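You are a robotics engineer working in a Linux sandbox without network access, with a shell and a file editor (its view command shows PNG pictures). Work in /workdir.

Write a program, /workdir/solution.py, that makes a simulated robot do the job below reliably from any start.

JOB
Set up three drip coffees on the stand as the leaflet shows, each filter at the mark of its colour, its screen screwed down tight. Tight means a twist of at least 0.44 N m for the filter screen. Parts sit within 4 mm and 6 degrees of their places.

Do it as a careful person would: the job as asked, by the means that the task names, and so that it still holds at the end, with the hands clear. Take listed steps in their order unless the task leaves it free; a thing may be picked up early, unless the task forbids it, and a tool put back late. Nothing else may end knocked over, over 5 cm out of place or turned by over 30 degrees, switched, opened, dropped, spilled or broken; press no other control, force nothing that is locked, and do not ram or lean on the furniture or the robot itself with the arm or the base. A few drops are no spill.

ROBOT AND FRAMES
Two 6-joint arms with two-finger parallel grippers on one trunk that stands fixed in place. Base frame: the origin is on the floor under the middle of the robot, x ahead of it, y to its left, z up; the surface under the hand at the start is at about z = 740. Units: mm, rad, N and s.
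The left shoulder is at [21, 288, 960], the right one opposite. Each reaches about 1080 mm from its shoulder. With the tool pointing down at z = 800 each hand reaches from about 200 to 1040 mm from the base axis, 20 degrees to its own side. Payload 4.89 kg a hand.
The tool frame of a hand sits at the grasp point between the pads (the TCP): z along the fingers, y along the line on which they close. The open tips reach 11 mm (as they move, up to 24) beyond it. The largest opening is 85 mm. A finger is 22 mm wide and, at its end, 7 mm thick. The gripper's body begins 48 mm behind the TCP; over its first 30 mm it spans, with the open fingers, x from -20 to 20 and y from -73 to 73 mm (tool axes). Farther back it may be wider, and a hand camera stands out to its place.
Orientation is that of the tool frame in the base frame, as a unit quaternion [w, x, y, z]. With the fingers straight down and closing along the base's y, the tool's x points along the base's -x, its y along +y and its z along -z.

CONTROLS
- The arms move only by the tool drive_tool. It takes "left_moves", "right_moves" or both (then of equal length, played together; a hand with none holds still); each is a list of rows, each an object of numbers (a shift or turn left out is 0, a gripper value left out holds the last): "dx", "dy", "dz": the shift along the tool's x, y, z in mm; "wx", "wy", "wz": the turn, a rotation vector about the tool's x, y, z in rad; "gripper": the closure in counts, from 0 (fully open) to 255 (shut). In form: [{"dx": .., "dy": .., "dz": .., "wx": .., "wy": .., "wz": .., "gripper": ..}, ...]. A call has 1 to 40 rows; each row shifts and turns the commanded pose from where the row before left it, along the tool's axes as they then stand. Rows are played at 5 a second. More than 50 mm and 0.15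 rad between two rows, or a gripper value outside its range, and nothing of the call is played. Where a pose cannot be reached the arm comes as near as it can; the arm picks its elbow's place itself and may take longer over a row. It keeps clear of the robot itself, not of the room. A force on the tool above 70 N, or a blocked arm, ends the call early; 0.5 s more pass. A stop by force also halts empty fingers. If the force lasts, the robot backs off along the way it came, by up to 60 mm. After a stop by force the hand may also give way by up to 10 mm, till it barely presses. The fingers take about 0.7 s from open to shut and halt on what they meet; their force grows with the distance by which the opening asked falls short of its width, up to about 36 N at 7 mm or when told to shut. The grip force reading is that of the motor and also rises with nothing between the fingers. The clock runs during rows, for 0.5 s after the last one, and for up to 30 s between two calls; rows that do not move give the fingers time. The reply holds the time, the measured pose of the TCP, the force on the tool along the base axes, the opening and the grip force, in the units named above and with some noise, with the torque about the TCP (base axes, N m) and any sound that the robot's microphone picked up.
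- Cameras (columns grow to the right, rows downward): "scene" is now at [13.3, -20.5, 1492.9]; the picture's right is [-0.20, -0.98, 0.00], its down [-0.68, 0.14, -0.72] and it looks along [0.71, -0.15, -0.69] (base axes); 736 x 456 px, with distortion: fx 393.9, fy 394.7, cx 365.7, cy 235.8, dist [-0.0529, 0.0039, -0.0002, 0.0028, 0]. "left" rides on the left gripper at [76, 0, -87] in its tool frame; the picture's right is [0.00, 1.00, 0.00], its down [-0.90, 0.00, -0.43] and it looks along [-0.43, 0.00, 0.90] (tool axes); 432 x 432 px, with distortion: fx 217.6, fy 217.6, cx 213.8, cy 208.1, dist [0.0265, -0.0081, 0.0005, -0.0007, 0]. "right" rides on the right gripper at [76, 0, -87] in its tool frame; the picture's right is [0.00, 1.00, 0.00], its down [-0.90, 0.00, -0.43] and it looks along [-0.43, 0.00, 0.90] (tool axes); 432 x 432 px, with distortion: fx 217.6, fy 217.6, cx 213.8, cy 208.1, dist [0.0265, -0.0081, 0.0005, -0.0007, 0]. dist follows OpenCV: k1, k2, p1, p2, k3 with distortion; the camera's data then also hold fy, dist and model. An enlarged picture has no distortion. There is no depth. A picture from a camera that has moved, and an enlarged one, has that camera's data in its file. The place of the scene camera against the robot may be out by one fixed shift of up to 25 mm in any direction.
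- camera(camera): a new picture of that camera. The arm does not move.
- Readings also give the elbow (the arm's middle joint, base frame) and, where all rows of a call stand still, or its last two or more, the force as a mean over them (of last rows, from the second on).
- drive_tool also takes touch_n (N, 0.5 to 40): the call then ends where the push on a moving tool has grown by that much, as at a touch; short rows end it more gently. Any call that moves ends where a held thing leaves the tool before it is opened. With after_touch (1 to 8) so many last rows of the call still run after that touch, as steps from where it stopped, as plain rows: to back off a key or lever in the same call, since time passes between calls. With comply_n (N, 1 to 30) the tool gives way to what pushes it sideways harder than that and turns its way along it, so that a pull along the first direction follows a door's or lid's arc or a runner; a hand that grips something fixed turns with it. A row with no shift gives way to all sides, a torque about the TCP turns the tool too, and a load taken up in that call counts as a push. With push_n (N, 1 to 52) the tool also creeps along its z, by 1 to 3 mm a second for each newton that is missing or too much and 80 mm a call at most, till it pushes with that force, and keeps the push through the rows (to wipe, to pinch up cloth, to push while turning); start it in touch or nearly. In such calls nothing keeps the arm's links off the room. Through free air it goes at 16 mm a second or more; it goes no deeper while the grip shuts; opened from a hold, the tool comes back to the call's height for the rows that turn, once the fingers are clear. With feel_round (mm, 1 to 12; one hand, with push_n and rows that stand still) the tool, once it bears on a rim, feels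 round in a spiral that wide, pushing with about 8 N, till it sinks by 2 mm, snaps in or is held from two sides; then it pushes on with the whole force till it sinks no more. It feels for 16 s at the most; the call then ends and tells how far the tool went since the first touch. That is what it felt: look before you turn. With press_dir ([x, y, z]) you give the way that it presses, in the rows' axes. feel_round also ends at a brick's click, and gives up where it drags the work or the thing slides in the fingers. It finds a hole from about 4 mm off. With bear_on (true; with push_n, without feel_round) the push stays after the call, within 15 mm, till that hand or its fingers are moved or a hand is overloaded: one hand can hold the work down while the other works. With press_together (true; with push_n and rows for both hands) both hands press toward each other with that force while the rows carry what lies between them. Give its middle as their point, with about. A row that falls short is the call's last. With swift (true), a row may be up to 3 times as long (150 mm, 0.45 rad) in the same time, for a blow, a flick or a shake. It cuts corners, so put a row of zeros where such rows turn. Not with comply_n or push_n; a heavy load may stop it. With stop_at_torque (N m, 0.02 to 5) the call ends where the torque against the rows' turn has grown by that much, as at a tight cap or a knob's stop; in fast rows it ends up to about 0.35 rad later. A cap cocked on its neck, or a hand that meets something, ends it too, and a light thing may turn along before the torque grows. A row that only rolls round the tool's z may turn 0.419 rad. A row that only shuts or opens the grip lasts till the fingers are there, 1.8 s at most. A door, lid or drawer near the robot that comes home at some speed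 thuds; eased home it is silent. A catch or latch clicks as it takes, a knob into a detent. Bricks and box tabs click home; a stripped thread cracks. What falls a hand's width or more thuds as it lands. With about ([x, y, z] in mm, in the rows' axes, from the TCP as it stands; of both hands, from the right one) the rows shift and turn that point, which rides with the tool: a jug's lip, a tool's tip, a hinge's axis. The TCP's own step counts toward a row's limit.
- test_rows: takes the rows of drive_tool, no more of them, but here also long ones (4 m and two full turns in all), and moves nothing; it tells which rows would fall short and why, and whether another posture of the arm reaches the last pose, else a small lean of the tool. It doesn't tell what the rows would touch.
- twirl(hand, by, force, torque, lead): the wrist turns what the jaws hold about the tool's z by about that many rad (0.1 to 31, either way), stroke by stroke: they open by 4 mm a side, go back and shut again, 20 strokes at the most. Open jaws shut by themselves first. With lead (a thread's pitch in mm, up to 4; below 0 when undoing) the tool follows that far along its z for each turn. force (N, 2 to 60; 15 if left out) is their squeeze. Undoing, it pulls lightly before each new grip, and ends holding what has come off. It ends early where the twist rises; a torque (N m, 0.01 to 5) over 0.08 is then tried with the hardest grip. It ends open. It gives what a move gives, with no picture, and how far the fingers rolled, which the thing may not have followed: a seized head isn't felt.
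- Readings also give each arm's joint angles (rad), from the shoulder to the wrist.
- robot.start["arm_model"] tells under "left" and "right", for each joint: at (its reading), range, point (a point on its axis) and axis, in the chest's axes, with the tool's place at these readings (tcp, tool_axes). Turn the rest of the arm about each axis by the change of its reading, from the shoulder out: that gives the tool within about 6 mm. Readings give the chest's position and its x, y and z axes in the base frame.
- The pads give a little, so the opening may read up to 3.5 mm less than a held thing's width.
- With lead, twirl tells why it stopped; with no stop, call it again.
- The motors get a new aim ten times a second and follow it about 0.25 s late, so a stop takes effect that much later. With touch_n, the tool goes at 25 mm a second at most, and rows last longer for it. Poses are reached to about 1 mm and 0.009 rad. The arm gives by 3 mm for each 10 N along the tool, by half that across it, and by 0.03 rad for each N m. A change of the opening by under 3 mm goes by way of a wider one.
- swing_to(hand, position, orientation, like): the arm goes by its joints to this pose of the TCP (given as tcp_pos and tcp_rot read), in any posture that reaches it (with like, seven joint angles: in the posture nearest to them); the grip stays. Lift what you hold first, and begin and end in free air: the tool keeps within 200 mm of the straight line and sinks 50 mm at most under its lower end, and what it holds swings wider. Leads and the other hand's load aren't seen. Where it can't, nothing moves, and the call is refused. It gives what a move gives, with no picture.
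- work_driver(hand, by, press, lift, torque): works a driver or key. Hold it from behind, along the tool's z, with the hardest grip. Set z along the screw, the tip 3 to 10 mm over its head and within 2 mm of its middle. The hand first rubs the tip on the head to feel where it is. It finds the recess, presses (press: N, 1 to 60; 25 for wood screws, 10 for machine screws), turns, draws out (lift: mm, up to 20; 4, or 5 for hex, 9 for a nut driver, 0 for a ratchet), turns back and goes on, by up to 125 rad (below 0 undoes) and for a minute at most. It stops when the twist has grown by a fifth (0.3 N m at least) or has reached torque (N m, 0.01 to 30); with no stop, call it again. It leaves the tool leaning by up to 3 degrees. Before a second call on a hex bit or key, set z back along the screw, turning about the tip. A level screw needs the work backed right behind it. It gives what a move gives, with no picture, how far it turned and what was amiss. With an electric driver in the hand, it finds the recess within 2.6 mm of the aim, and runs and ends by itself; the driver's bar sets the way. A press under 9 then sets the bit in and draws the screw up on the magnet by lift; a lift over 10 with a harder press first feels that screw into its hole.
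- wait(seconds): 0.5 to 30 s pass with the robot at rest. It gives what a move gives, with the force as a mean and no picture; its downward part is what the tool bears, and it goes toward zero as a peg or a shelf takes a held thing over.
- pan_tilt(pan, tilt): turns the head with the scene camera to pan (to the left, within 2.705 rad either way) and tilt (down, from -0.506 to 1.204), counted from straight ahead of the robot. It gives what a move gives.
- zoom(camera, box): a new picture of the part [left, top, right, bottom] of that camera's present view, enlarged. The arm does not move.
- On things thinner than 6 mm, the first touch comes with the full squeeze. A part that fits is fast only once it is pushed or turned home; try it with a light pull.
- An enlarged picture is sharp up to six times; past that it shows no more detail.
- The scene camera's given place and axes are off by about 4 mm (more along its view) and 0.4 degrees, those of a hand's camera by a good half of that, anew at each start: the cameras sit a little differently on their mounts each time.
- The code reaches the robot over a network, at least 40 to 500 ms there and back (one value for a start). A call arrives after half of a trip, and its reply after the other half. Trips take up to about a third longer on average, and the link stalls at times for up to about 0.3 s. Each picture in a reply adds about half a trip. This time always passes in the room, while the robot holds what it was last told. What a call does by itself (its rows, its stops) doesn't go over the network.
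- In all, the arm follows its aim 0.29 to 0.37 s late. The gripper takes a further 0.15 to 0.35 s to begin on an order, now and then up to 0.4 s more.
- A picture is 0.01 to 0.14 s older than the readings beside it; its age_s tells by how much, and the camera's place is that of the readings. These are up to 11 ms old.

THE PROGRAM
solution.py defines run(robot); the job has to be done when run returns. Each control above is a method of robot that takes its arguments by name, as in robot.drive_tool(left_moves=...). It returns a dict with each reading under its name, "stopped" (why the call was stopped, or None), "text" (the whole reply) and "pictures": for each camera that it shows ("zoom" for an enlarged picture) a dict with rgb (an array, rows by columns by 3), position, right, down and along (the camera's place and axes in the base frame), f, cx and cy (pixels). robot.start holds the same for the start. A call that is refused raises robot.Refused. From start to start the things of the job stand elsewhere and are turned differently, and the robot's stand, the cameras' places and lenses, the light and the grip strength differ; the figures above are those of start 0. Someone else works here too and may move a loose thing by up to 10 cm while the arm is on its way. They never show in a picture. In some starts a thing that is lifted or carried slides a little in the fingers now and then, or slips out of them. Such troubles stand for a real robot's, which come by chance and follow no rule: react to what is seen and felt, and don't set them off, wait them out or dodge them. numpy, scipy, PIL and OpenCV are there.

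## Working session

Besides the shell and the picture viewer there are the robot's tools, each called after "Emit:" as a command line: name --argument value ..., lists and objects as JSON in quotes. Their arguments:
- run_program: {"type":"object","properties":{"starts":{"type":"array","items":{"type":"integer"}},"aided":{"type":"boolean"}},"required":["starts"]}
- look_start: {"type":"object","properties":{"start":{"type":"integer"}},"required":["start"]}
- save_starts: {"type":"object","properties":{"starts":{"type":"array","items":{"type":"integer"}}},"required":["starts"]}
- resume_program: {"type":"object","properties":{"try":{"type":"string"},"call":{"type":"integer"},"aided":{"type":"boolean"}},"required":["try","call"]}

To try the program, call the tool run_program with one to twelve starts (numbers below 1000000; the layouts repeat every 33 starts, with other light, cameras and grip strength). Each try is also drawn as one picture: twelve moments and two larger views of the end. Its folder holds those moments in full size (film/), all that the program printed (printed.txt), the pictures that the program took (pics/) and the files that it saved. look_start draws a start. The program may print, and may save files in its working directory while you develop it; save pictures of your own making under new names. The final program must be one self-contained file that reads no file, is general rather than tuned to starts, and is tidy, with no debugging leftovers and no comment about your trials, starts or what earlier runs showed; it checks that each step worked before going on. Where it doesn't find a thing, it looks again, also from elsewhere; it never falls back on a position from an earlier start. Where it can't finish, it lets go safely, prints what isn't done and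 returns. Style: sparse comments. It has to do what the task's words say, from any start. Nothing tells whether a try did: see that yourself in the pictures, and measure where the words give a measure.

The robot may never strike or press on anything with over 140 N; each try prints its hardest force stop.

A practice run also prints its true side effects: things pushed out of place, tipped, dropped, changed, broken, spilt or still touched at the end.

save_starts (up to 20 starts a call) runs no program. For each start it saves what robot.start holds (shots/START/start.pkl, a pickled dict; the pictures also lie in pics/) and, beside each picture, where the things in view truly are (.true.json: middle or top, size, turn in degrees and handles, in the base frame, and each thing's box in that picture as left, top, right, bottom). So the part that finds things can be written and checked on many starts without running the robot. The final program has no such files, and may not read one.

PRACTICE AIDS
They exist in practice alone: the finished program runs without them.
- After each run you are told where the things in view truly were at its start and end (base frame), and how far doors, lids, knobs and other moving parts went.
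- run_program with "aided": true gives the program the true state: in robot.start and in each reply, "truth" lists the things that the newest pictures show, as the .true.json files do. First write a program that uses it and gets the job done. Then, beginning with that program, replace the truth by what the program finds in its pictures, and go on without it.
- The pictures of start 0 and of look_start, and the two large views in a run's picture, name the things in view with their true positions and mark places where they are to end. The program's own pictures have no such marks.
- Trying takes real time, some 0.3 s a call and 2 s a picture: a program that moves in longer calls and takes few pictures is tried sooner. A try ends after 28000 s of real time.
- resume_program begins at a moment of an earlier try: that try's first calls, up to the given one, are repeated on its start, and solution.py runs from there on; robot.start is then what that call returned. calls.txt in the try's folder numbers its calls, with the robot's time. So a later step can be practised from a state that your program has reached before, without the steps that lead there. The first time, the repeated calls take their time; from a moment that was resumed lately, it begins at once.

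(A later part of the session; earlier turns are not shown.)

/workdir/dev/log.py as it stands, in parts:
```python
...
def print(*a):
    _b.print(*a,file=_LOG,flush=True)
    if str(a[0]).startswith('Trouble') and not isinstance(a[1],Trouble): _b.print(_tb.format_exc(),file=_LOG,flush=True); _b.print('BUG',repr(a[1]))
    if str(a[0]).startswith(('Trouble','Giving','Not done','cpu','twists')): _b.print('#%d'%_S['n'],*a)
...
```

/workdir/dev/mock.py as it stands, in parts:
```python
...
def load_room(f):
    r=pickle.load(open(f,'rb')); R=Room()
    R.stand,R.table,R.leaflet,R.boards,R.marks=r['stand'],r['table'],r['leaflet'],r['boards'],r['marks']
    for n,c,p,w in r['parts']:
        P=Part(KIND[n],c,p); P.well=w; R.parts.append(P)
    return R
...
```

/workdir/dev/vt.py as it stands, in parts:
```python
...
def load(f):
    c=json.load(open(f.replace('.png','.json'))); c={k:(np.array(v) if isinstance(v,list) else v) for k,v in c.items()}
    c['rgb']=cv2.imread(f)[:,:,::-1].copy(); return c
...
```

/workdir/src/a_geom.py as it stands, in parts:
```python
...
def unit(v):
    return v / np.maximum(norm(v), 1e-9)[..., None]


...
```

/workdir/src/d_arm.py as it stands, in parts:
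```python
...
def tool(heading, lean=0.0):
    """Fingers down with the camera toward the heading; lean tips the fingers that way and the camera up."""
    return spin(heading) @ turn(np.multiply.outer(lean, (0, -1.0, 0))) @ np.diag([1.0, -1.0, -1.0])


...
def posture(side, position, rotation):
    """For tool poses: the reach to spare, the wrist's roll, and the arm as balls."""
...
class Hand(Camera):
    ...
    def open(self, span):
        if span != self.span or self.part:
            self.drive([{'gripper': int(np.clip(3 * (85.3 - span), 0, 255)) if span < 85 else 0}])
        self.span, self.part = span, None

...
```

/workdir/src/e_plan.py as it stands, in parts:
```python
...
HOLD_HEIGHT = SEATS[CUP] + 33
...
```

```bash
cd /workdir; for s in 7 2 16; do echo == $s; grep -A14 TIGHTEN runs/023_start$s/log.txt | grep -v "loose\|truth \[\|SEARCH\|stand \[" | head -34 | cut -c1-230; done
```

```text
== 7
  568/ 894 #309 TIGHTEN 0
  screwing 12.1 left holder z [ 0.96  0.25 -0.14] [323.  -7.] 133
    aim [0.1  0.28]
    #318 ['the right forearm leant on something, up to 66 N', 'hardest press of base, trunk or arm so far: 60 N', 'stops so far: 1']
    #318 STOP stopped in row 9 (right hand): the arm was blocked; the commanded pose is now the measured one
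    #318 feel right True short [-23.9  -4.3  14.3] F [0.3, 0.3, 0.6]
    #319 ['hardest press of base, trunk or arm so far: 60 N', 'stops so far: 1']
    #320 ['hardest press of base, trunk or arm so far: 60 N', 'stops so far: 1']
    #321 ['hardest press of base, trunk or arm so far: 60 N', 'stops so far: 1']
    #322 ['hardest press of base, trunk or arm so far: 60 N', 'stops so far: 1']
Trouble: the fingers missed the red cup
    #323 ['hardest press of base, trunk or arm so far: 60 N', 'stops so far: 1']
--
  606/ 948 #328 TIGHTEN 0
  screwing 12.1 left holder z [ 0.96  0.25 -0.14] [323.  -7.] 133
    #329 ['hardest press of base, trunk or arm so far: 60 N', 'stops so far: 1']
    #330 ['hardest press of base, trunk or arm so far: 60 N', 'stops so far: 1']
    #331 ['hardest press of base, trunk or arm so far: 60 N', 'stops so far: 1']
    #332 ['hardest press of base, trunk or arm so far: 60 N', 'stops so far: 1']
    #333 ['hardest press of base, trunk or arm so far: 60 N', 'stops so far: 1']
    #334 ['hardest press of base, trunk or arm so far: 60 N', 'stops so far: 1']
    #335 ['hardest press of base, trunk or arm so far: 60 N', 'stops so far: 1']
    aim [-0.1  -0.12]
    #336 ['the right forearm leant on something, up to 64 N', 'hardest press of base, trunk or arm so far: 60 N', 'stops so far: 2']
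    #336 STOP stopped in row 9 (right hand): the arm was blocked (forearm on something outside); the commanded pose is now the measured one
    #336 feel right True short [-27.8  -5.2  14.8] F [0.2, -0.4, -0.4]
    #337 ['hardest press of base, trunk or arm so far: 60 N', 'stops so far: 2']
    #338 ['hardest press of base, trunk or arm so far: 60 N', 'stops so far: 2']
--
  648/1002 #346 TIGHTEN 0
  screwing 12.1 left holder z [ 0.96  0.25 -0.14] [323.  -7.] 133
    #347 ['hardest press of base, trunk or arm so far: 60 N', 'stops so far: 2']
    #348 ['hardest press of base, trunk or arm so far: 60 N', 'stops so far: 2']
    #349 ['hardest press of base, trunk or arm so far: 60 N', 'stops so far: 2']
== 2
  592/ 889 #307 TIGHTEN 0
  screwing 9.8 right holder z [ 0.9  -0.42 -0.14] [   4. -326.] -86
    #311 ['the left forearm leant on something, up to 22 N', 'stops so far: 1']
    #311 STOP stopped in row 2 (left hand): the arm was blocked; the commanded pose is now the measured one
    #312 ['stops so far: 1']
    #313 ['stops so far: 1']
    #314 ['stops so far: 1']
    #315 ['stops so far: 1']
Trouble: the left hand was stopped
    #316 ['stops so far: 1']
--
  624/ 935 #321 TIGHTEN 0
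  screwing 9.8 right holder z [ 0.9  -0.42 -0.14] [   4. -326.] -86
    #322 ['stops so far: 1']
    #323 ['stops so far: 1']
    #324 ['stops so far: 1']
    #325 ['the left forearm leant on something, up to 11 N', 'stops so far: 1']
    #326 ['the left forearm leant on something, up to 52 N', 'hardest press of base, trunk or arm so far: 39 N', 'stops so far: 2']
    #326 STOP stopped in row 2 (left hand): the arm was blocked (forearm on something outside); the commanded pose is now the measured one
    #327 ['hardest press of base, trunk or arm so far: 39 N', 'stops so far: 2']
    #328 ['hardest press of base, trunk or arm so far: 39 N', 'stops so far: 2']
    #329 ['hardest press of base, trunk or arm so far: 39 N', 'stops so far: 2']
    #330 ['hardest press of base, trunk or arm so far: 39 N', 'stops so far: 2']
Trouble: the left hand was stopped
    #331 ['hardest press of base, trunk or arm so far: 39 N', 'stops so far: 2']
--
  664/ 986 #336 TIGHTEN 0
  screwing 9.8 right holder z [ 0.9  -0.42 -0.14] [   4. -326.] -86
    #337 ['hardest press of base, trunk or arm so far: 39 N', 'stops so far: 2']
    #338 ['hardest press of base, trunk or arm so far: 39 N', 'stops so far: 2']
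    #339 ['the left forearm leant on something, up to 18 N', 'hardest press of base, trunk or arm so far: 39 N', 'stops so far: 2']
    #340 ['the left forearm leant on something, up to 68 N', 'hardest press of base, trunk or arm so far: 61 N', 'stops so far: 3']
    #340 STOP stopped in row 2 (left hand): the arm was blocked (forearm on something outside); the commanded pose is now the measured one
    #341 ['hardest press of base, trunk or arm so far: 61 N', 'stops so far: 3']
== 16
  607/ 937 #306 TIGHTEN 0
  screwing 13.5 left holder z [ 0.97  0.04 -0.24] [323.  -7.] 183
    aim [-0.32  0.13]
    #318 feel right False short [2.  0.6 0.1] F [0.0, 0.3, -1.2]
    close right 56 True 55.5
    aim [ 0.23 -0.75]
    close left 16 True 16.3
    #328 tw False 0.07 -0.05 [-1.1, -1.7, 1.8] [850.5, 25.6, 900.6] 16.3 hd 2 ([('cup', -176.0), ('een', 175.0)], 328)
    aim [0.15 0.08]
    close left 16 True 15.8
    #338 tw False 0.02 -0.03 [-0.1, -0.2, 3.7] [850.4, 25.3, 899.0] 15.8 hd 2 ([('cup', -176.0), ('een', -145.0)], 338)
    aim [ 0.72 -0.38]
    close left 16 True 15.5
    #348 tw False 0.03 -0.01 [-3.1, -2.7, 3.8] [850.2, 25.6, 896.9] 15.5 hd 2 ([('cup', -176.0), ('een', -105.0)], 348)
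    aim [-0.62  0.98]
--
  875/1505 #457 TIGHTEN 1
  screwing 12.3 right holder z [ 0.99 -0.07 -0.14] [   3. -327.] -247
    aim [ 0.04 -0.13]
    #466 ['the left forearm leant on something, up to 61 N', 'hardest press of base, trunk or arm so far: 46 N', 'stops so far: 1']
    #466 STOP stopped in row 8 (left hand): the arm was blocked (forearm on something outside); the commanded pose is now the measured one
    #466 feel left True short [-30.1  -1.   20.5] F [0.6, 0.9, -0.2]
    #467 ['hardest press of base, trunk or arm so far: 46 N', 'stops so far: 1']
    #468 ['hardest press of base, trunk or arm so far: 46 N', 'stops so far: 1']
    #469 ['hardest press of base, trunk or arm so far: 46 N', 'stops so far: 1']
    #470 ['hardest press of base, trunk or arm so far: 46 N', 'stops so far: 1']
Trouble: the fingers missed the gold cup
    #471 ['hardest press of base, trunk or arm so far: 46 N', 'stops so far: 1']
--
  912/1557 #476 TIGHTEN 1
  screwing 12.3 right holder z [ 0.99 -0.07 -0.14] [   3. -327.] -247
    #477 ['hardest press of base, trunk or arm so far: 46 N', 'stops so far: 1']
    #478 ['hardest press of base, trunk or arm so far: 46 N', 'stops so far: 1']
    #479 ['hardest press of base, trunk or arm so far: 46 N', 'stops so far: 1']
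```

```bash
cd /workdir; grep -B3 -A16 "TIGHTEN 1" runs/023_start16/log.txt | grep -v "loose\|truth \[\|SEARCH\|stand \[" | head -24 | cut -c1-230; echo; grep -A150 "TIGHTEN" runs/023_start10/log.txt | cut -c1-200 | head -150
```

```text
    #449 feel right False short [ 1.7  0.  -0.4] F [0.4, 0.2, -1.1]
    aim [-0.05  0.73]
    #455 feel right True short [-0.8 -0.2  4.8] F [-0.6, 0.3, 1.4]
  875/1505 #457 TIGHTEN 1
  screwing 12.3 right holder z [ 0.99 -0.07 -0.14] [   3. -327.] -247
    aim [ 0.04 -0.13]
    #466 ['the left forearm leant on something, up to 61 N', 'hardest press of base, trunk or arm so far: 46 N', 'stops so far: 1']
    #466 STOP stopped in row 8 (left hand): the arm was blocked (forearm on something outside); the commanded pose is now the measured one
    #466 feel left True short [-30.1  -1.   20.5] F [0.6, 0.9, -0.2]
    #467 ['hardest press of base, trunk or arm so far: 46 N', 'stops so far: 1']
    #468 ['hardest press of base, trunk or arm so far: 46 N', 'stops so far: 1']
    #469 ['hardest press of base, trunk or arm so far: 46 N', 'stops so far: 1']
    #470 ['hardest press of base, trunk or arm so far: 46 N', 'stops so far: 1']
Trouble: the fingers missed the gold cup
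    #471 ['hardest press of base, trunk or arm so far: 46 N', 'stops so far: 1']
  912/1557 #476 TIGHTEN 1
  screwing 12.3 right holder z [ 0.99 -0.07 -0.14] [   3. -327.] -247
    #477 ['hardest press of base, trunk or arm so far: 46 N', 'stops so far: 1']
    #478 ['hardest press of base, trunk or arm so far: 46 N', 'stops so far: 1']
    #479 ['hardest press of base, trunk or arm so far: 46 N', 'stops so far: 1']
    #480 ['hardest press of base, trunk or arm so far: 46 N', 'stops so far: 1']
    #481 ['hardest press of base, trunk or arm so far: 46 N', 'stops so far: 1']
    #482 ['hardest press of base, trunk or arm so far: 46 N', 'stops so far: 1']
    #483 ['hardest press of base, trunk or arm so far: 46 N', 'stops so far: 1']

  559/ 839 #298 TIGHTEN 0
  screwing 14.3 right holder z [ 0.2  -0.97 -0.14] [   2. -328.] -138
    #303 ['the left forearm leant on something, up to 11 N']
    #304 ['the left forearm leant on something, up to 29 N']
    #305 ['the left forearm leant on something, up to 25 N']
    #306 ['the left forearm leant on something, up to 28 N']
    aim [-0.16 -0.09]
    #307 ['the left forearm leant on something, up to 58 N', 'hardest press of base, trunk or arm so far: 58 N']
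    #307 feel left False short [1.5 3.5 7.3] F [0.5, -1.3, -0.6]
    #308 ['the left forearm leant on something, up to 61 N', 'hardest press of base, trunk or arm so far: 61 N']
    close left 56 True 54.6
    #309 ['the left forearm leant on something, up to 62 N', 'hardest press of base, trunk or arm so far: 62 N']
    #310 ['the left forearm leant on something, up to 62 N', 'hardest press of base, trunk or arm so far: 62 N']
    #311 ['the left forearm leant on something, up to 61 N', 'hardest press of base, trunk or arm so far: 62 N']
    #312 ['the left forearm leant on something, up to 61 N', 'hardest press of base, trunk or arm so far: 62 N']
    #313 ['the left forearm leant on something, up to 61 N', 'hardest press of base, trunk or arm so far: 62 N']
    aim [ 0.29 -0.16]
    #314 ['the left forearm leant on something, up to 61 N', 'hardest press of base, trunk or arm so far: 62 N']
    close right 16 True 15.6
    #315 ['the left forearm leant on something, up to 67 N', 'hardest press of base, trunk or arm so far: 66 N']
    #315 tw False 0.05 -0.08 [0.3, -3.3, 5.2] [884.4, -95.9, 900.9] 15.6 hd 41 ([('cup', 114.0), ('een', -31.0)], 315)
    #316 ['the left forearm leant on something, up to 63 N', 'hardest press of base, trunk or arm so far: 66 N']
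    #317 ['the left forearm leant on something, up to 62 N', 'hardest press of base, trunk or arm so far: 66 N']
    #318 ['the left forearm leant on something, up to 61 N', 'hardest press of base, trunk or arm so far: 66 N']
    #319 ['the left forearm leant on something, up to 61 N', 'hardest press of base, trunk or arm so far: 66 N']
    #320 ['the left forearm leant on something, up to 61 N', 'hardest press of base, trunk or arm so far: 66 N']
    #321 ['the left forearm leant on something, up to 61 N', 'hardest press of base, trunk or arm so far: 66 N']
    aim [-0.01  0.3 ]
    #322 ['the left forearm leant on something, up to 63 N', 'hardest press of base, trunk or arm so far: 66 N']
    close right 16 True 16.2
    #323 ['the left forearm leant on something, up to 63 N', 'hardest press of base, trunk or arm so far: 66 N']
    #323 tw False 0.06 -0.04 [0.6, -2.8, 4.2] [883.8, -96.1, 898.6] 16.2 hd 40 ([('cup', 114.0), ('een', 8.0)], 323)
    #324 ['the left forearm leant on something, up to 63 N', 'hardest press of base, trunk or arm so far: 66 N']
    #325 ['the left forearm leant on something, up to 62 N', 'hardest press of base, trunk or arm so far: 66 N']
    #326 ['the left forearm leant on something, up to 61 N', 'hardest press of base, trunk or arm so far: 66 N']
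    #327 ['the left forearm leant on something, up to 60 N', 'hardest press of base, trunk or arm so far: 66 N']
    aim [-0.23 -0.16]
    #328 ['the left forearm leant on something, up to 61 N', 'hardest press of base, trunk or arm so far: 66 N']
    close right 16 True 15.6
    #329 ['the left forearm leant on something, up to 63 N', 'hardest press of base, trunk or arm so far: 66 N']
    #329 tw False 0.06 0.0 [-1.5, -2.4, 2.5] [884.2, -95.8, 896.9] 15.6 hd 41 ([('cup', 114.0), ('een', 53.0)], 329)
    #330 ['the left forearm leant on something, up to 63 N', 'hardest press of base, trunk or arm so far: 66 N']
    #331 ['the left forearm leant on something, up to 63 N', 'hardest press of base, trunk or arm so far: 66 N']
    #332 ['the left forearm leant on something, up to 60 N', 'hardest press of base, trunk or arm so far: 66 N']
    #333 ['the left forearm leant on something, up to 60 N', 'hardest press of base, trunk or arm so far: 66 N']
    aim [ 0.17 -0.2 ]
    #334 ['the left forearm leant on something, up to 60 N', 'hardest press of base, trunk or arm so far: 66 N']
    close right 16 True 15.4
    #335 ['the left forearm leant on something, up to 64 N', 'hardest press of base, trunk or arm so far: 66 N']
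    #335 STOP stopped in row 12 (right hand): the torque grew by the amount asked; the commanded pose is now the measured one
    #335 tw True -0.06 0.05 [2.6, -0.9, 0.9] [885.4, -94.9, 896.1] 15.4 hd -100 ([('cup', 115.0), ('een', -46.0)], 335)
    #336 ['the left forearm leant on something, up to 20 N', 'hardest press of base, trunk or arm so far: 66 N']
    #337 ['the left forearm leant on something, up to 12 N', 'hardest press of base, trunk or arm so far: 66 N']
    #338 ['the left forearm leant on something, up to 11 N', 'hardest press of base, trunk or arm so far: 66 N']
    #339 ['the left forearm leant on something, up to 11 N', 'hardest press of base, trunk or arm so far: 66 N']
    #340 ['the left forearm leant on something, up to 10 N', 'hardest press of base, trunk or arm so far: 66 N']
    #341 ['the left forearm leant on something, up to 10 N', 'hardest press of base, trunk or arm so far: 66 N']
    #342 ['the left forearm leant on something, up to 11 N', 'hardest press of base, trunk or arm so far: 66 N']
    aim [-0.32  0.63]
    #343 ['the left forearm leant on something, up to 30 N', 'hardest press of base, trunk or arm so far: 66 N']
    #343 feel right True short [ 0.  -0.8  7.7] F [0.8, 0.0, 2.8]
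    #344 ['the left forearm leant on something, up to 10 N', 'hardest press of base, trunk or arm so far: 66 N']
    #345 ['the left forearm leant on something, up to 8 N', 'hardest press of base, trunk or arm so far: 66 N']
    #346 ['the left forearm leant on something, up to 9 N', 'hardest press of base, trunk or arm so far: 66 N']
    #347 ['the left forearm leant on something, up to 7 N', 'hardest press of base, trunk or arm so far: 66 N']
    #348 ['the left forearm leant on something, up to 7 N', 'hardest press of base, trunk or arm so far: 66 N']
    #349 ['the left forearm leant on something, up to 8 N', 'hardest press of base, trunk or arm so far: 66 N']
    #350 ['the left forearm leant on something, up to 8 N', 'hardest press of base, trunk or arm so far: 66 N']
    #351 ['the left forearm leant on something, up to 8 N', 'hardest press of base, trunk or arm so far: 66 N']
    aim [-0.21  0.2 ]
    #352 ['the left forearm leant on something, up to 9 N', 'hardest press of base, trunk or arm so far: 66 N']
    close right 16 True 15.5
    #353 ['the left forearm leant on something, up to 9 N', 'hardest press of base, trunk or arm so far: 66 N']
    #353 STOP stopped in row 4 (right hand): the torque grew by the amount asked; the commanded pose is now the measured one
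    #353 tw True -0.07 0.06 [-0.3, -1.1, 1.2] [884.6, -95.4, 897.2] 15.5 hd -5 ([('cup', 114.0), ('een', -47.0)], 353)
    #354 ['hardest press of base, trunk or arm so far: 66 N']
    #355 ['hardest press of base, trunk or arm so far: 66 N']
    #356 ['hardest press of base, trunk or arm so far: 66 N']
    #357 ['hardest press of base, trunk or arm so far: 66 N']
    #358 ['hardest press of base, trunk or arm so far: 66 N']
    #359 ['hardest press of base, trunk or arm so far: 66 N']
    #360 ['hardest press of base, trunk or arm so far: 66 N']
    aim [-0.54 -0.57]
    #361 ['the left forearm leant on something, up to 23 N', 'hardest press of base, trunk or arm so far: 66 N']
    #361 feel right True short [ 0.6 -0.7  7.6] F [0.3, 0.4, 1.3]
    #362 ['the left forearm leant on something, up to 5 N', 'hardest press of base, trunk or arm so far: 66 N']
    #363 ['hardest press of base, trunk or arm so far: 66 N']
    #364 ['hardest press of base, trunk or arm so far: 66 N']
    aim [0.17 0.08]
    #365 ['the left forearm leant on something, up to 5 N', 'hardest press of base, trunk or arm so far: 66 N']
    close right 16 True 15.6
    #366 ['hardest press of base, trunk or arm so far: 66 N']
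    #366 STOP stopped in row 4 (right hand): the torque grew by the amount asked; the commanded pose is now the measured one
    #366 tw True -0.05 0.06 [-0.2, -1.5, -0.9] [883.7, -95.7, 896.8] 15.6 hd -8 ([('cup', 114.0), ('een', -48.0)], 366)
    #367 ['hardest press of base, trunk or arm so far: 66 N']
    #368 ['hardest press of base, trunk or arm so far: 66 N']
    #369 ['hardest press of base, trunk or arm so far: 66 N']
    #370 ['hardest press of base, trunk or arm so far: 66 N']
    #371 ['hardest press of base, trunk or arm so far: 66 N']
    #372 ['hardest press of base, trunk or arm so far: 66 N']
    aim [ 0.06 -0.15]
    #373 ['the left forearm leant on something, up to 23 N', 'hardest press of base, trunk or arm so far: 66 N']
    #373 feel right True short [0.9 0.2 7.1] F [-0.3, -0.9, 2.3]
    #374 ['the left forearm leant on something, up to 10 N', 'hardest press of base, trunk or arm so far: 66 N']
    #375 ['the left forearm leant on something, up to 7 N', 'hardest press of base, trunk or arm so far: 66 N']
    #376 ['the left forearm leant on something, up to 7 N', 'hardest press of base, trunk or arm so far: 66 N']
    #377 ['the left forearm leant on something, up to 7 N', 'hardest press of base, trunk or arm so far: 66 N']
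    #378 ['the left forearm leant on something, up to 6 N', 'hardest press of base, trunk or arm so far: 66 N']
    #379 ['the left forearm leant on something, up to 6 N', 'hardest press of base, trunk or arm so far: 66 N']
    #380 ['the left forearm leant on something, up to 6 N', 'hardest press of base, trunk or arm so far: 66 N']
    #381 ['the left forearm leant on something, up to 7 N', 'hardest press of base, trunk or arm so far: 66 N']
    aim [-0.61 -0.3 ]
    #382 ['the left forearm leant on something, up to 7 N', 'hardest press of base, trunk or arm so far: 66 N']
    close right 16 True 15.8
    #383 ['the left forearm leant on something, up to 7 N', 'hardest press of base, trunk or arm so far: 66 N']
    #383 STOP stopped in row 4 (right hand): the torque grew by the amount asked; the commanded pose is now the measured one
    #383 tw True -0.06 0.06 [-0.9, -0.2, -1.1] [885.2, -95.6, 897.4] 15.8 hd -8 ([('cup', 114.0), ('een', -48.0)], 383)
    #384 ['hardest press of base, trunk or arm so far: 66 N']
    #385 ['hardest press of base, trunk or arm so far: 66 N']
    #386 ['hardest press of base, trunk or arm so far: 66 N']
    #387 ['hardest press of base, trunk or arm so far: 66 N']
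    aim [-0.16  0.21]
    #388 ['the left forearm leant on something, up to 17 N', 'hardest press of base, trunk or arm so far: 66 N']
    #388 feel right True short [0.3 0.  7.5] F [0.4, -0.6, 0.7]
    #389 ['the left forearm leant on something, up to 4 N', 'hardest press of base, trunk or arm so far: 66 N']
    #390 ['hardest press of base, trunk or arm so far: 66 N']
    #391 ['hardest press of base, trunk or arm so far: 66 N']
    aim [0.29 0.18]
    #392 ['hardest press of base, trunk or arm so far: 66 N']
    close right 16 True 15.4
    #393 ['hardest press of base, trunk or arm so far: 66 N']
    #393 STOP stopped in row 4 (right hand): the torque grew by the amount asked; the commanded pose is now the measured one
    #393 tw True 0.0 0.05 [-0.4, -0.7, 0.1] [883.9, -95.4, 896.7] 15.4 hd -8 ([('cup', 113.0), ('een', -48.0)], 393)
    #394 ['hardest press of base, trunk or arm so far: 66 N']
    #395 ['hardest press of base, trunk or arm so far: 66 N']
    aim [0.19 0.14]
    #396 ['the left forearm leant on something, up to 21 N', 'hardest press of base, trunk or arm so far: 66 N']
    #396 feel right True short [-0.4 -0.1  7.1] F [0.4, 0.3, 0.9]
    #397 ['hardest press of base, trunk or arm so far: 66 N']
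    #398 ['hardest press of base, trunk or arm so far: 66 N']
    #399 ['hardest press of base, trunk or arm so far: 66 N']
    aim [-0.27  0.08]
    #400 ['hardest press of base, trunk or arm so far: 66 N']
    close right 16 True 15.6
    #401 ['hardest press of base, trunk or arm so far: 66 N']
    #401 STOP stopped in row 4 (right hand): the torque grew by the amount asked; the commanded pose is now the measured one
    #401 tw True -0.06 0.08 [-0.9, 0.0, -0.4] [884.6, -95.5, 897.3] 15.6 hd -7 ([('cup', 113.0), ('een', -49.0)], 401)
    #402 ['hardest press of base, trunk or arm so far: 66 N']
    #403 ['hardest press of base, trunk or arm so far: 66 N']
    #404 ['hardest press of base, trunk or arm so far: 66 N']
```

```bash
cd /workdir; cat > dev/m8.py <<'E'
import sys; sys.path.insert(0,'/workdir/dev')
from mock import *
np.set_printoptions(suppress=True,precision=0,linewidth=200)
for s,side,z,c,back in ((7,'right',(.96,.25,-.14),(851,24),26),(2,'left',(.9,-.42,-.14),(829,-71),62),(16,'left',(.99,-.07,-.14),(862,-74),30),(10,'left',(.2,-.97,-.14),(881,-96),65),(16,'right',(.97,.04,-.24),(851,26),0)):
    R=load_room(f'runs/023_start{s}/room.pkl'); z=unit(np.array(z)); rot=tool(np.arctan2(-z[1],-z[0]),-np.arccos(-z[2]))
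    p=np.r_[c,HOLD_HEIGHT]-(9+back)*z; sp,ro,b=posture(side,p,rot)
    print(s,'edge',R.table[0].round(),'boards',[x[:2].round() for x in R.boards],'spare',sp.round()); print(b[:9,:3].T)
E
python dev/m8.py; python - <<'E'
import pickle
s=pickle.load(open('/workdir/shots/3/start.pkl','rb'))
print(s['arm_model']['right'])
E
ls runs/023_start7/film runs/023_start10/film
```

```text
7 edge 642.0 boards [array([866., 245.]), array([ 865., -387.])] spare 179.0
[[ 586.  566.  579.  630.  608.  586.  566.  592.  562.]
 [ -45.  -50.  -48. -183. -132.  -82.  -36. -181. -194.]
 [ 899.  902.  849.  800.  800.  800.  800.  848.  896.]]
2 edge 594.0 boards [array([818., 145.]), array([ 816., -485.])] spare 219.0
[[548. 530. 542. 593. 571. 549. 529. 560. 533.]
 [ 60.  68.  63. 198. 147.  97.  51. 194. 205.]
 [904. 906. 854. 805. 805. 805. 805. 856. 907.]]
16 edge 659.0 boards [array([869., 247.]), array([ 869., -394.])] spare 120.0
[[584. 565. 578. 646. 617. 589. 563. 602. 567.]
 [-54. -53. -50.  77.  30. -17. -60.  83. 105.]
 [899. 902. 850. 800. 800. 800. 800. 843. 885.]]
10 edge 658.0 boards [array([868., 226.]), array([ 867., -386.])] spare -1.0
[[818. 814. 796. 789. 784. 778. 774. 740. 693.]
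 [210. 230. 213. 358. 303. 249. 199. 346. 350.]
 [904. 907. 859. 814. 814. 814. 814. 849. 884.]]
16 edge 659.0 boards [array([869., 247.]), array([ 869., -394.])] spare 142.0
[[ 608.  588.  596.  651.  625.  600.  577.  608.  572.]
 [  16.   15.   10. -124.  -75.  -26.   18. -127. -145.]
 [ 920.  925.  872.  824.  824.  824.  824.  867.  911.]]
{'at': [-0.03805, -0.011, 0.0, 1.89927, 1.88827, 1.5708, -0.03805], 'range': [[-2.96706, 2.96706], [-1.65806, 1.95477], [0.0, 0.0], [0.03491, 2.86234], [-1.15192, 4.76475], [-2.96706, 2.96706], [-3.05433, 3.05433]], 'point': [[60.0, -420.0, 0.0], [65.3, -282.1, 0.0], [65.3, -282.1, 0.0], [55.6, -412.8, 425.0], [427.7, -427.0, 302.6], [432.6, -300.1, 302.6], [532.5, -303.9, 202.6]], 'axis': [[0.0, 0.0, 1.0], [0.038, 0.9993, 0.0], [0.0, 0.0, 0.0], [0.038, 0.9993, 0.0], [-0.038, -0.9993, 0.0], [-0.9993, 0.038, 0.0], [0.0, 0.0, -1.0]], 'slides': [False, False, False, False, False, False, False], 'tcp': [532.5, -303.9, 60.5], 'tool_axes': [[-1.0, 0.0, 0.0], [0.0, 1.0, 0.0], [0.0, 0.0, -1.0]]}
runs/023_start10/film:
00_0s.png
01_51s.png
02_97s.png
03_127s.png
04_159s.png
05_225s.png
06_283s.png
07_397s.png
08_489s.png
09_608s.png
10_833s.png
11_902s.png

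runs/023_start7/film:
00_0s.png
01_51s.png
02_99s.png
03_136s.png
04_171s.png
05_224s.png
06_295s.png
07_369s.png
08_461s.png
09_570s.png
10_740s.png
11_869s.png
```

View /workdir/runs/023_start10/film.png

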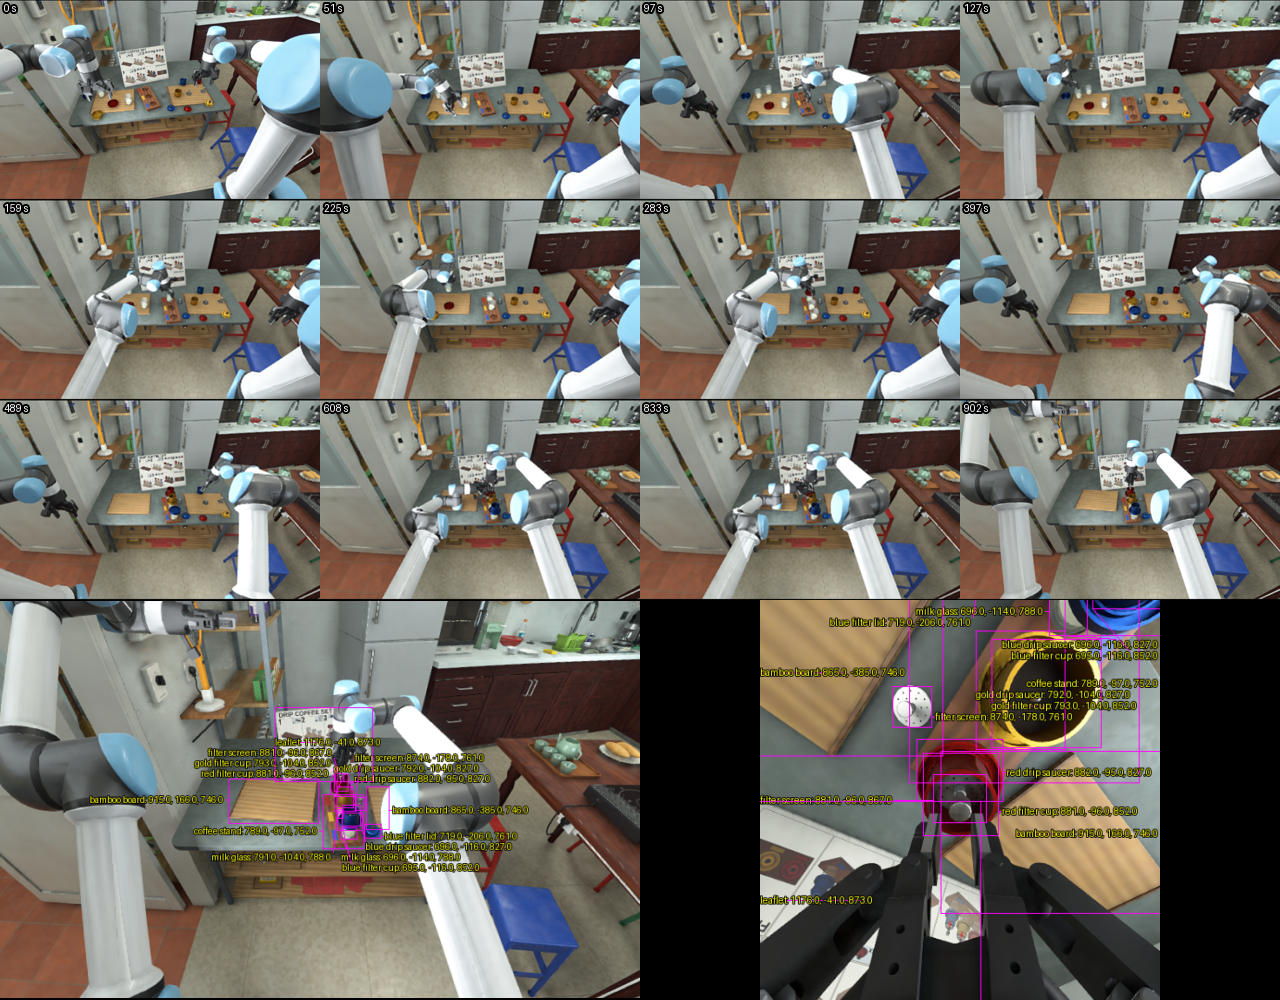

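```bash
cd /workdir; cat > /tmp/f.sh <<'E'
#!/bin/bash
grep -v "\['hardest press\|\['stops so far\|^    aim" "$1" | cut -c1-${2:-200}
E
chmod +x /tmp/f.sh; /tmp/f.sh runs/023_start5/log.txt | grep -n "Trouble\|TIGHTEN\|PUT_RIGHT\|MAKE_WAY"; /tmp/f.sh runs/023_start5/log.txt | grep -B14 -A3 "left hand was stopped"
```

```text
61:Trouble: the left hand was stopped
167:  571/ 931 #311 TIGHTEN 0
241:  786/1440 #450 TIGHTEN 1
294:  950/1840 #554 TIGHTEN 2
370:Trouble: the red cup does not sit right
427: 1365/2805 #765 PUT_RIGHT
438: 1410/2859 #783 PUT_RIGHT
441:Trouble: index 0 is out of bounds for axis 0 with size 0
489: 1432/2901 #793 PUT_RIGHT
492:Trouble: index 0 is out of bounds for axis 0 with size 0
540: 1457/2944 #801 PUT_RIGHT
546: 1474/2966 #804 PUT_RIGHT
547: 1474/2968 #804 MAKE_WAY
548:Trouble: there is no room to move the screen
556: 1486/2998 #810 PUT_RIGHT
557: 1486/3000 #810 MAKE_WAY
558:Trouble: there is no room to move the screen
566: 1498/3024 #815 PUT_RIGHT
567: 1498/3026 #815 MAKE_WAY
568:Trouble: there is no room to move the screen
576: 1508/3050 #820 PUT_RIGHT
577: 1508/3052 #820 MAKE_WAY
578:Trouble: there is no room to move the screen
586: 1519/3075 #825 PUT_RIGHT
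587: 1519/3077 #825 MAKE_WAY
588:Trouble: there is no room to move the screen
596: 1529/3101 #830 PUT_RIGHT
597: 1529/3103 #830 MAKE_WAY
598:Trouble: there is no room to move the screen
606: 1540/3126 #835 PUT_RIGHT
607: 1540/3128 #835 MAKE_WAY
608:Trouble: there is no room to move the screen
  200/ 329 #89 PLACE glass [ 702.4 -126.7  788. ] 2 head 15
  #91 stand [ 795.97 -114.99  752.      0.      0.     -3.11] truth d=[-0.  0.  0.] tilt 0
  #93 refine HELD glass 0.91 [ 701.7 -125.7  815.1] moved [ 0.  -0.5 -0.2] tilt 0.4 truth d=[-0.3 -0.7  0.1] tilt 1
    held [-6.3  0.4 28. ] [  9.8  -0.1 -56.5] open 55.1
    #100 feel left False short [ 0.1 -1.  -0.7] F [0.4, 0.2, -2.0]
    #102 feel left True short [0.3 0.3 5. ] F [-0.4, 0.2, 0.8]
  #105 refine STANDING glass 0.87 [ 702.5 -126.3  787.8] moved [ 0.2 -0.1 -0.2] tilt 0.1 truth d=[ 0.5 -0.3 -0.2] tilt 0
  #105 refine LOOSE glass 0.88 [ 702.5 -126.2  787.8] moved [ 0.2 -0.1 -0.2] tilt 0.2 truth d=[ 0.5 -0.2 -0.2] tilt 0
  219/ 366 #105 carry red saucer cost 7.5 0
  219/ 366 #105 PICK red saucer [815. 245. 757.] left head 315 lean 30 
  #110 refine LOOSE red saucer 0.85 [815.4 244.7 757.8] moved [0.6 0.5 2.3] tilt 8.6 truth d=[ 0.4 -0.3  0.8] tilt 0
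    #117 feel left False short [-0.3 -1.2 -0.2] F [0.2, -0.2, -0.4]
    close left 80 True 79.6
    #119 STOP stopped in row 4 (left hand): the held thing left the tool; the commanded pose is now the measured one
Trouble: the left hand was stopped
  #127 locate scene saucer red from [819. 250. 756.] 0.76 ([818.4, 250.0, 755.7], 'tilt 0') truth d=[ 5.4  1.  -1.3] tilt 0
  #128 locate scene saucer red from [818. 250. 757.] 0.80 ([817.7, 249.6, 756.3], 'tilt 0') truth d=[ 4.7  0.6 -0.7] tilt 0
  #129 locate scene saucer red from [796. 241. 785.] 0.80 ([817.4, 249.5, 756.6], 'tilt 0') truth d=[ 4.4  0.5 -0.4] tilt 0
```

```bash
cd /workdir; /tmp/f.sh runs/023_start5/log.txt 170 | sed -n '167,240p'
```

```text
  571/ 931 #311 TIGHTEN 0
  screwing 15.3 right holder z [ 0.13 -0.96 -0.24] [   0. -330.] -250
    #322 feel left False short [ 1.  -0.9  1.4] F [0.3, 0.7, 0.0]
    close left 56 True 54.4
    close right 16 True 15.7
    #328 tw False 0.04 -0.03 [-4.9, -0.3, 5.4] [893.3, -120.7, 899.2] 15.7 hd 39 ([('cup', -65.0), ('een', -151.0)], 328)
    close right 16 True 16.0
    #335 tw False 0.04 -0.06 [-2.8, 0.1, 6.6] [892.5, -121.0, 898.8] 16.0 hd 39 ([('cup', -65.0), ('een', -113.0)], 335)
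    close right 16 True 15.6
    #345 tw False 0.04 -0.03 [0.6, -0.3, 4.3] [892.4, -120.8, 897.0] 15.6 hd 39 ([('cup', -65.0), ('een', -69.0)], 345)
    close right 16 True 15.5
    #354 STOP stopped in row 12 (right hand): the torque grew by the amount asked; the commanded pose is now the measured one
    #354 tw True -0.05 0.08 [0.7, 0.1, 0.0] [891.8, -121.6, 897.2] 15.5 hd -103 ([('cup', -66.0), ('een', -170.0)], 354)
    #362 feel right True short [ 0.2 -0.9  4.1] F [-1.6, -0.7, 1.3]
    close right 16 True 15.1
    #364 tw False 0.02 0.08 [-4.3, -1.6, 13.8] [893.0, -121.3, 871.6] 15.1 hd 110 ([('cup', -66.0), ('een', -170.0)], 364)
    #365 tw False 0.07 -0.05 [-5.2, -1.8, 22.1] [893.0, -121.1, 871.5] 15.1 hd 110 ([('cup', -66.0), ('een', -170.0)], 365)
    #366 tw False 0.12 -0.03 [-7.0, -2.1, 34.3] [893.0, -121.0, 871.3] 15.1 hd 110 ([('cup', -66.0), ('een', -170.0)], 366)
    #367 tw False 0.28 -0.15 [-8.9, -2.2, 44.5] [892.9, -121.2, 871.2] 15.1 hd 107 ([('cup', -66.0), ('een', -173.0)], 367)
    #368 tw False 0.34 -0.23 [-13.3, -3.5, 51.9] [893.0, -120.9, 871.1] 15.1 hd 104 ([('cup', -66.0), ('een', -176.0)], 368)
    #369 tw False 0.43 -0.25 [-14.4, -4.4, 55.9] [893.1, -120.8, 871.1] 15.1 hd 101 ([('cup', -66.0), ('een', -179.0)], 369)
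    #370 tw False 0.47 -0.31 [-14.2, -2.5, 59.4] [893.1, -120.8, 871.1] 15.1 hd 97 ([('cup', -66.0), ('een', 178.0)], 370)
    #371 tw False 0.5 -0.37 [-12.4, -1.6, 59.4] [892.9, -120.9, 871.0] 15.2 hd 94 ([('cup', -67.0), ('een', 175.0)], 371)
    #372 tw False 0.49 -0.37 [-12.4, -3.1, 58.3] [892.7, -120.8, 871.0] 15.2 hd 90 ([('cup', -67.0), ('een', 172.0)], 372)
    #373 tw False 0.51 -0.37 [-11.8, -1.3, 59.6] [892.6, -120.9, 871.0] 15.2 hd 87 ([('cup', -67.0), ('een', 169.0)], 373)
    #374 tw False 0.49 -0.38 [-12.4, -2.6, 59.5] [892.6, -121.0, 871.0] 15.2 hd 84 ([('cup', -67.0), ('een', 168.0)], 374)
    #375 tw False 0.48 -0.38 [-16.7, -5.0, 62.3] [892.8, -121.0, 871.0] 15.2 hd 80 ([('cup', -67.0), ('een', 168.0)], 375)
    #376 tw False 0.5 -0.43 [-16.8, -3.5, 62.2] [892.6, -121.3, 870.7] 15.2 hd 76 ([('cup', -68.0), ('een', 168.0)], 376)
    #377 tw False 0.44 -0.41 [-18.1, -5.8, 62.6] [892.5, -121.2, 870.6] 15.2 hd 73 ([('cup', -68.0), ('een', 168.0)], 377)
    #378 tw False 0.43 -0.36 [-18.7, -5.4, 60.7] [892.5, -121.4, 870.6] 15.2 hd 70 ([('cup', -68.0), ('een', 168.0)], 378)
    #379 tw False 0.44 -0.37 [-17.7, -5.9, 62.0] [892.2, -121.5, 870.6] 15.2 hd 66 ([('cup', -68.0), ('een', 168.0)], 379)
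    #380 tw False 0.53 -0.41 [-19.6, -5.9, 61.8] [892.1, -121.5, 870.5] 15.2 hd 63 ([('cup', -68.0), ('een', 168.0)], 380)
    #381 tw False 0.62 -0.38 [-17.9, -4.4, 61.0] [891.9, -121.5, 870.7] 15.8 hd 60 ([('cup', -68.0), ('een', 168.0)], 381)
    #382 tw False 0.58 -0.39 [-19.5, -5.6, 62.3] [891.9, -121.3, 870.7] 16.5 hd 56 ([('cup', -68.0), ('een', 167.0)], 382)
    #383 tw False 0.6 -0.39 [-19.5, -4.6, 62.8] [891.7, -121.2, 870.7] 16.5 hd 52 ([('cup', -68.0), ('een', 167.0)], 383)
    #384 tw False 0.53 -0.22 [-18.9, -4.2, 62.8] [891.8, -121.1, 870.7] 16.5 hd 49 ([('cup', -68.0), ('een', 167.0)], 384)
    #385 tw False 0.51 -0.43 [-19.3, -5.1, 62.6] [892.0, -120.8, 870.7] 16.5 hd 46 ([('cup', -68.0), ('een', 167.0)], 385)
    #386 tw False 0.51 -0.4 [-18.4, -2.6, 61.2] [892.0, -120.7, 870.7] 16.5 hd 42 ([('cup', -68.0), ('een', 167.0)], 386)
    #387 tw False 0.45 -0.35 [-18.6, -2.5, 60.9] [892.3, -120.3, 870.6] 15.8 hd 39 ([('cup', -68.0), ('een', 167.0)], 387)
    #388 tw False 0.44 -0.36 [-18.0, -2.8, 60.1] [892.4, -120.0, 870.6] 15.8 hd 35 ([('cup', -68.0), ('een', 167.0)], 388)
    #397 feel right True short [0.2 0.4 3. ] F [-0.4, 0.1, 1.7]
    close right 16 True 15.2
    #399 tw False -0.03 0.09 [-1.6, 0.6, 11.6] [893.0, -121.7, 871.7] 15.2 hd 110 ([('cup', -68.0), ('een', 168.0)], 399)
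    #400 tw False 0.08 -0.09 [-0.8, -0.2, 23.1] [892.9, -121.5, 871.6] 15.6 hd 110 ([('cup', -68.0), ('een', 168.0)], 400)
    #401 tw False 0.06 -0.15 [-5.9, 0.1, 33.4] [893.1, -121.4, 871.4] 15.6 hd 110 ([('cup', -68.0), ('een', 168.0)], 401)
    #402 tw False 0.31 -0.14 [-9.1, -2.0, 45.4] [892.9, -121.7, 871.0] 15.6 hd 107 ([('cup', -68.0), ('een', 167.0)], 402)
    #403 tw False 0.35 -0.25 [-9.3, -2.6, 51.1] [892.9, -121.9, 870.9] 15.6 hd 104 ([('cup', -68.0), ('een', 167.0)], 403)
    #404 tw False 0.33 -0.24 [-10.7, -4.4, 55.9] [893.0, -122.5, 871.0] 15.6 hd 100 ([('cup', -68.0), ('een', 167.0)], 404)
    #405 tw False 0.33 -0.3 [-11.6, -3.5, 56.6] [892.9, -122.9, 871.0] 15.6 hd 97 ([('cup', -68.0), ('een', 167.0)], 405)
    #406 tw False 0.42 -0.26 [-12.9, -6.4, 58.3] [892.9, -122.8, 870.7] 15.6 hd 94 ([('cup', -68.0), ('een', 167.0)], 406)
    #407 tw False 0.51 -0.37 [-16.5, -8.1, 61.1] [893.0, -123.1, 870.7] 16.0 hd 90 ([('cup', -68.0), ('een', 167.0)], 407)
    #408 tw False 0.61 -0.5 [-16.8, -7.1, 62.2] [893.0, -123.1, 870.7] 16.0 hd 87 ([('cup', -69.0), ('een', 167.0)], 408)
    #409 tw False 0.62 -0.47 [-16.1, -7.1, 62.4] [892.8, -123.2, 870.6] 16.2 hd 84 ([('cup', -69.0), ('een', 167.0)], 409)
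    #410 tw False 0.57 -0.43 [-18.9, -7.8, 61.2] [892.5, -123.3, 870.6] 16.2 hd 80 ([('cup', -69.0), ('een', 167.0)], 410)
    #411 tw False 0.58 -0.46 [-19.4, -9.3, 61.9] [892.6, -123.0, 870.6] 16.2 hd 77 ([('cup', -69.0), ('een', 167.0)], 411)
    #412 tw False 0.58 -0.45 [-19.1, -9.9, 61.2] [892.3, -122.9, 870.6] 16.2 hd 73 ([('cup', -69.0), ('een', 167.0)], 412)
    #413 tw False 0.56 -0.47 [-18.7, -9.6, 63.9] [892.0, -122.8, 870.6] 16.2 hd 70 ([('cup', -69.0), ('een', 167.0)], 413)
    #414 tw False 0.53 -0.35 [-19.2, -10.0, 62.4] [891.9, -122.6, 870.8] 16.0 hd 66 ([('cup', -69.0), ('een', 167.0)], 414)
    #415 tw False 0.51 -0.47 [-20.6, -9.3, 61.2] [891.9, -122.5, 870.9] 16.0 hd 63 ([('cup', -69.0), ('een', 167.0)], 415)
    #416 tw False 0.62 -0.47 [-22.2, -8.7, 60.6] [891.7, -122.4, 870.8] 16.0 hd 60 ([('cup', -69.0), ('een', 167.0)], 416)
    #417 tw False 0.67 -0.52 [-20.5, -6.9, 61.2] [891.5, -122.2, 870.8] 16.4 hd 56 ([('cup', -69.0), ('een', 166.0)], 417)
  twist {0: np.float64(0.57)}
  748/1389 #426 carry screen cost 3.7 1
  748/1389 #426 PICK screen [ 905. -399.  766.] right head 285 lean 0 
  #430 refine LOOSE screen 0.92 [ 904.7 -396.8  769.2] moved [-0.1 -0.5  1.5] tilt 0.4 truth d=[0.7 0.2 0.2] tilt 0
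    #432 feel right False short [-0.9 -0.1  0.6] F [0.4, 0.3, 0.3]
    close right 16 True 16.0
  764/1407 #434 PLACE screen [ 797.5 -122.3  871. ] 1 head 300
  #436 refine STANDING gold cup 0.93 [ 797.4 -122.2  852.1] moved [-0.1  0.2  0.1] tilt 0.1 truth d=[ 0.4 -0.2  0.1] tilt 0
  #436 refine LOOSE gold cup 0.92 [ 797.7 -122.4  852.6] moved [ 0.2 -0.1  0.6] tilt 0.7 truth d=[ 0.7 -0.4  0.6] tilt 0
  #438 refine HELD screen 0.83 [ 796.6 -124.   911.4] moved [ 0.1 -0.4  0.6] tilt 1.0 truth d=[ 0.6 -0.   0.4] tilt 0
    held [ 1.1  0.1 35. ] [ -0.1   0.8 -57.3] open 16.0
    #445 feel right False short [ 0.1 -1.1 -0.2] F [-0.3, 0.4, 0.0]
    #448 feel right True short [-0.1 -0.2  5.3] F [0.8, 0.5, 1.3]
```

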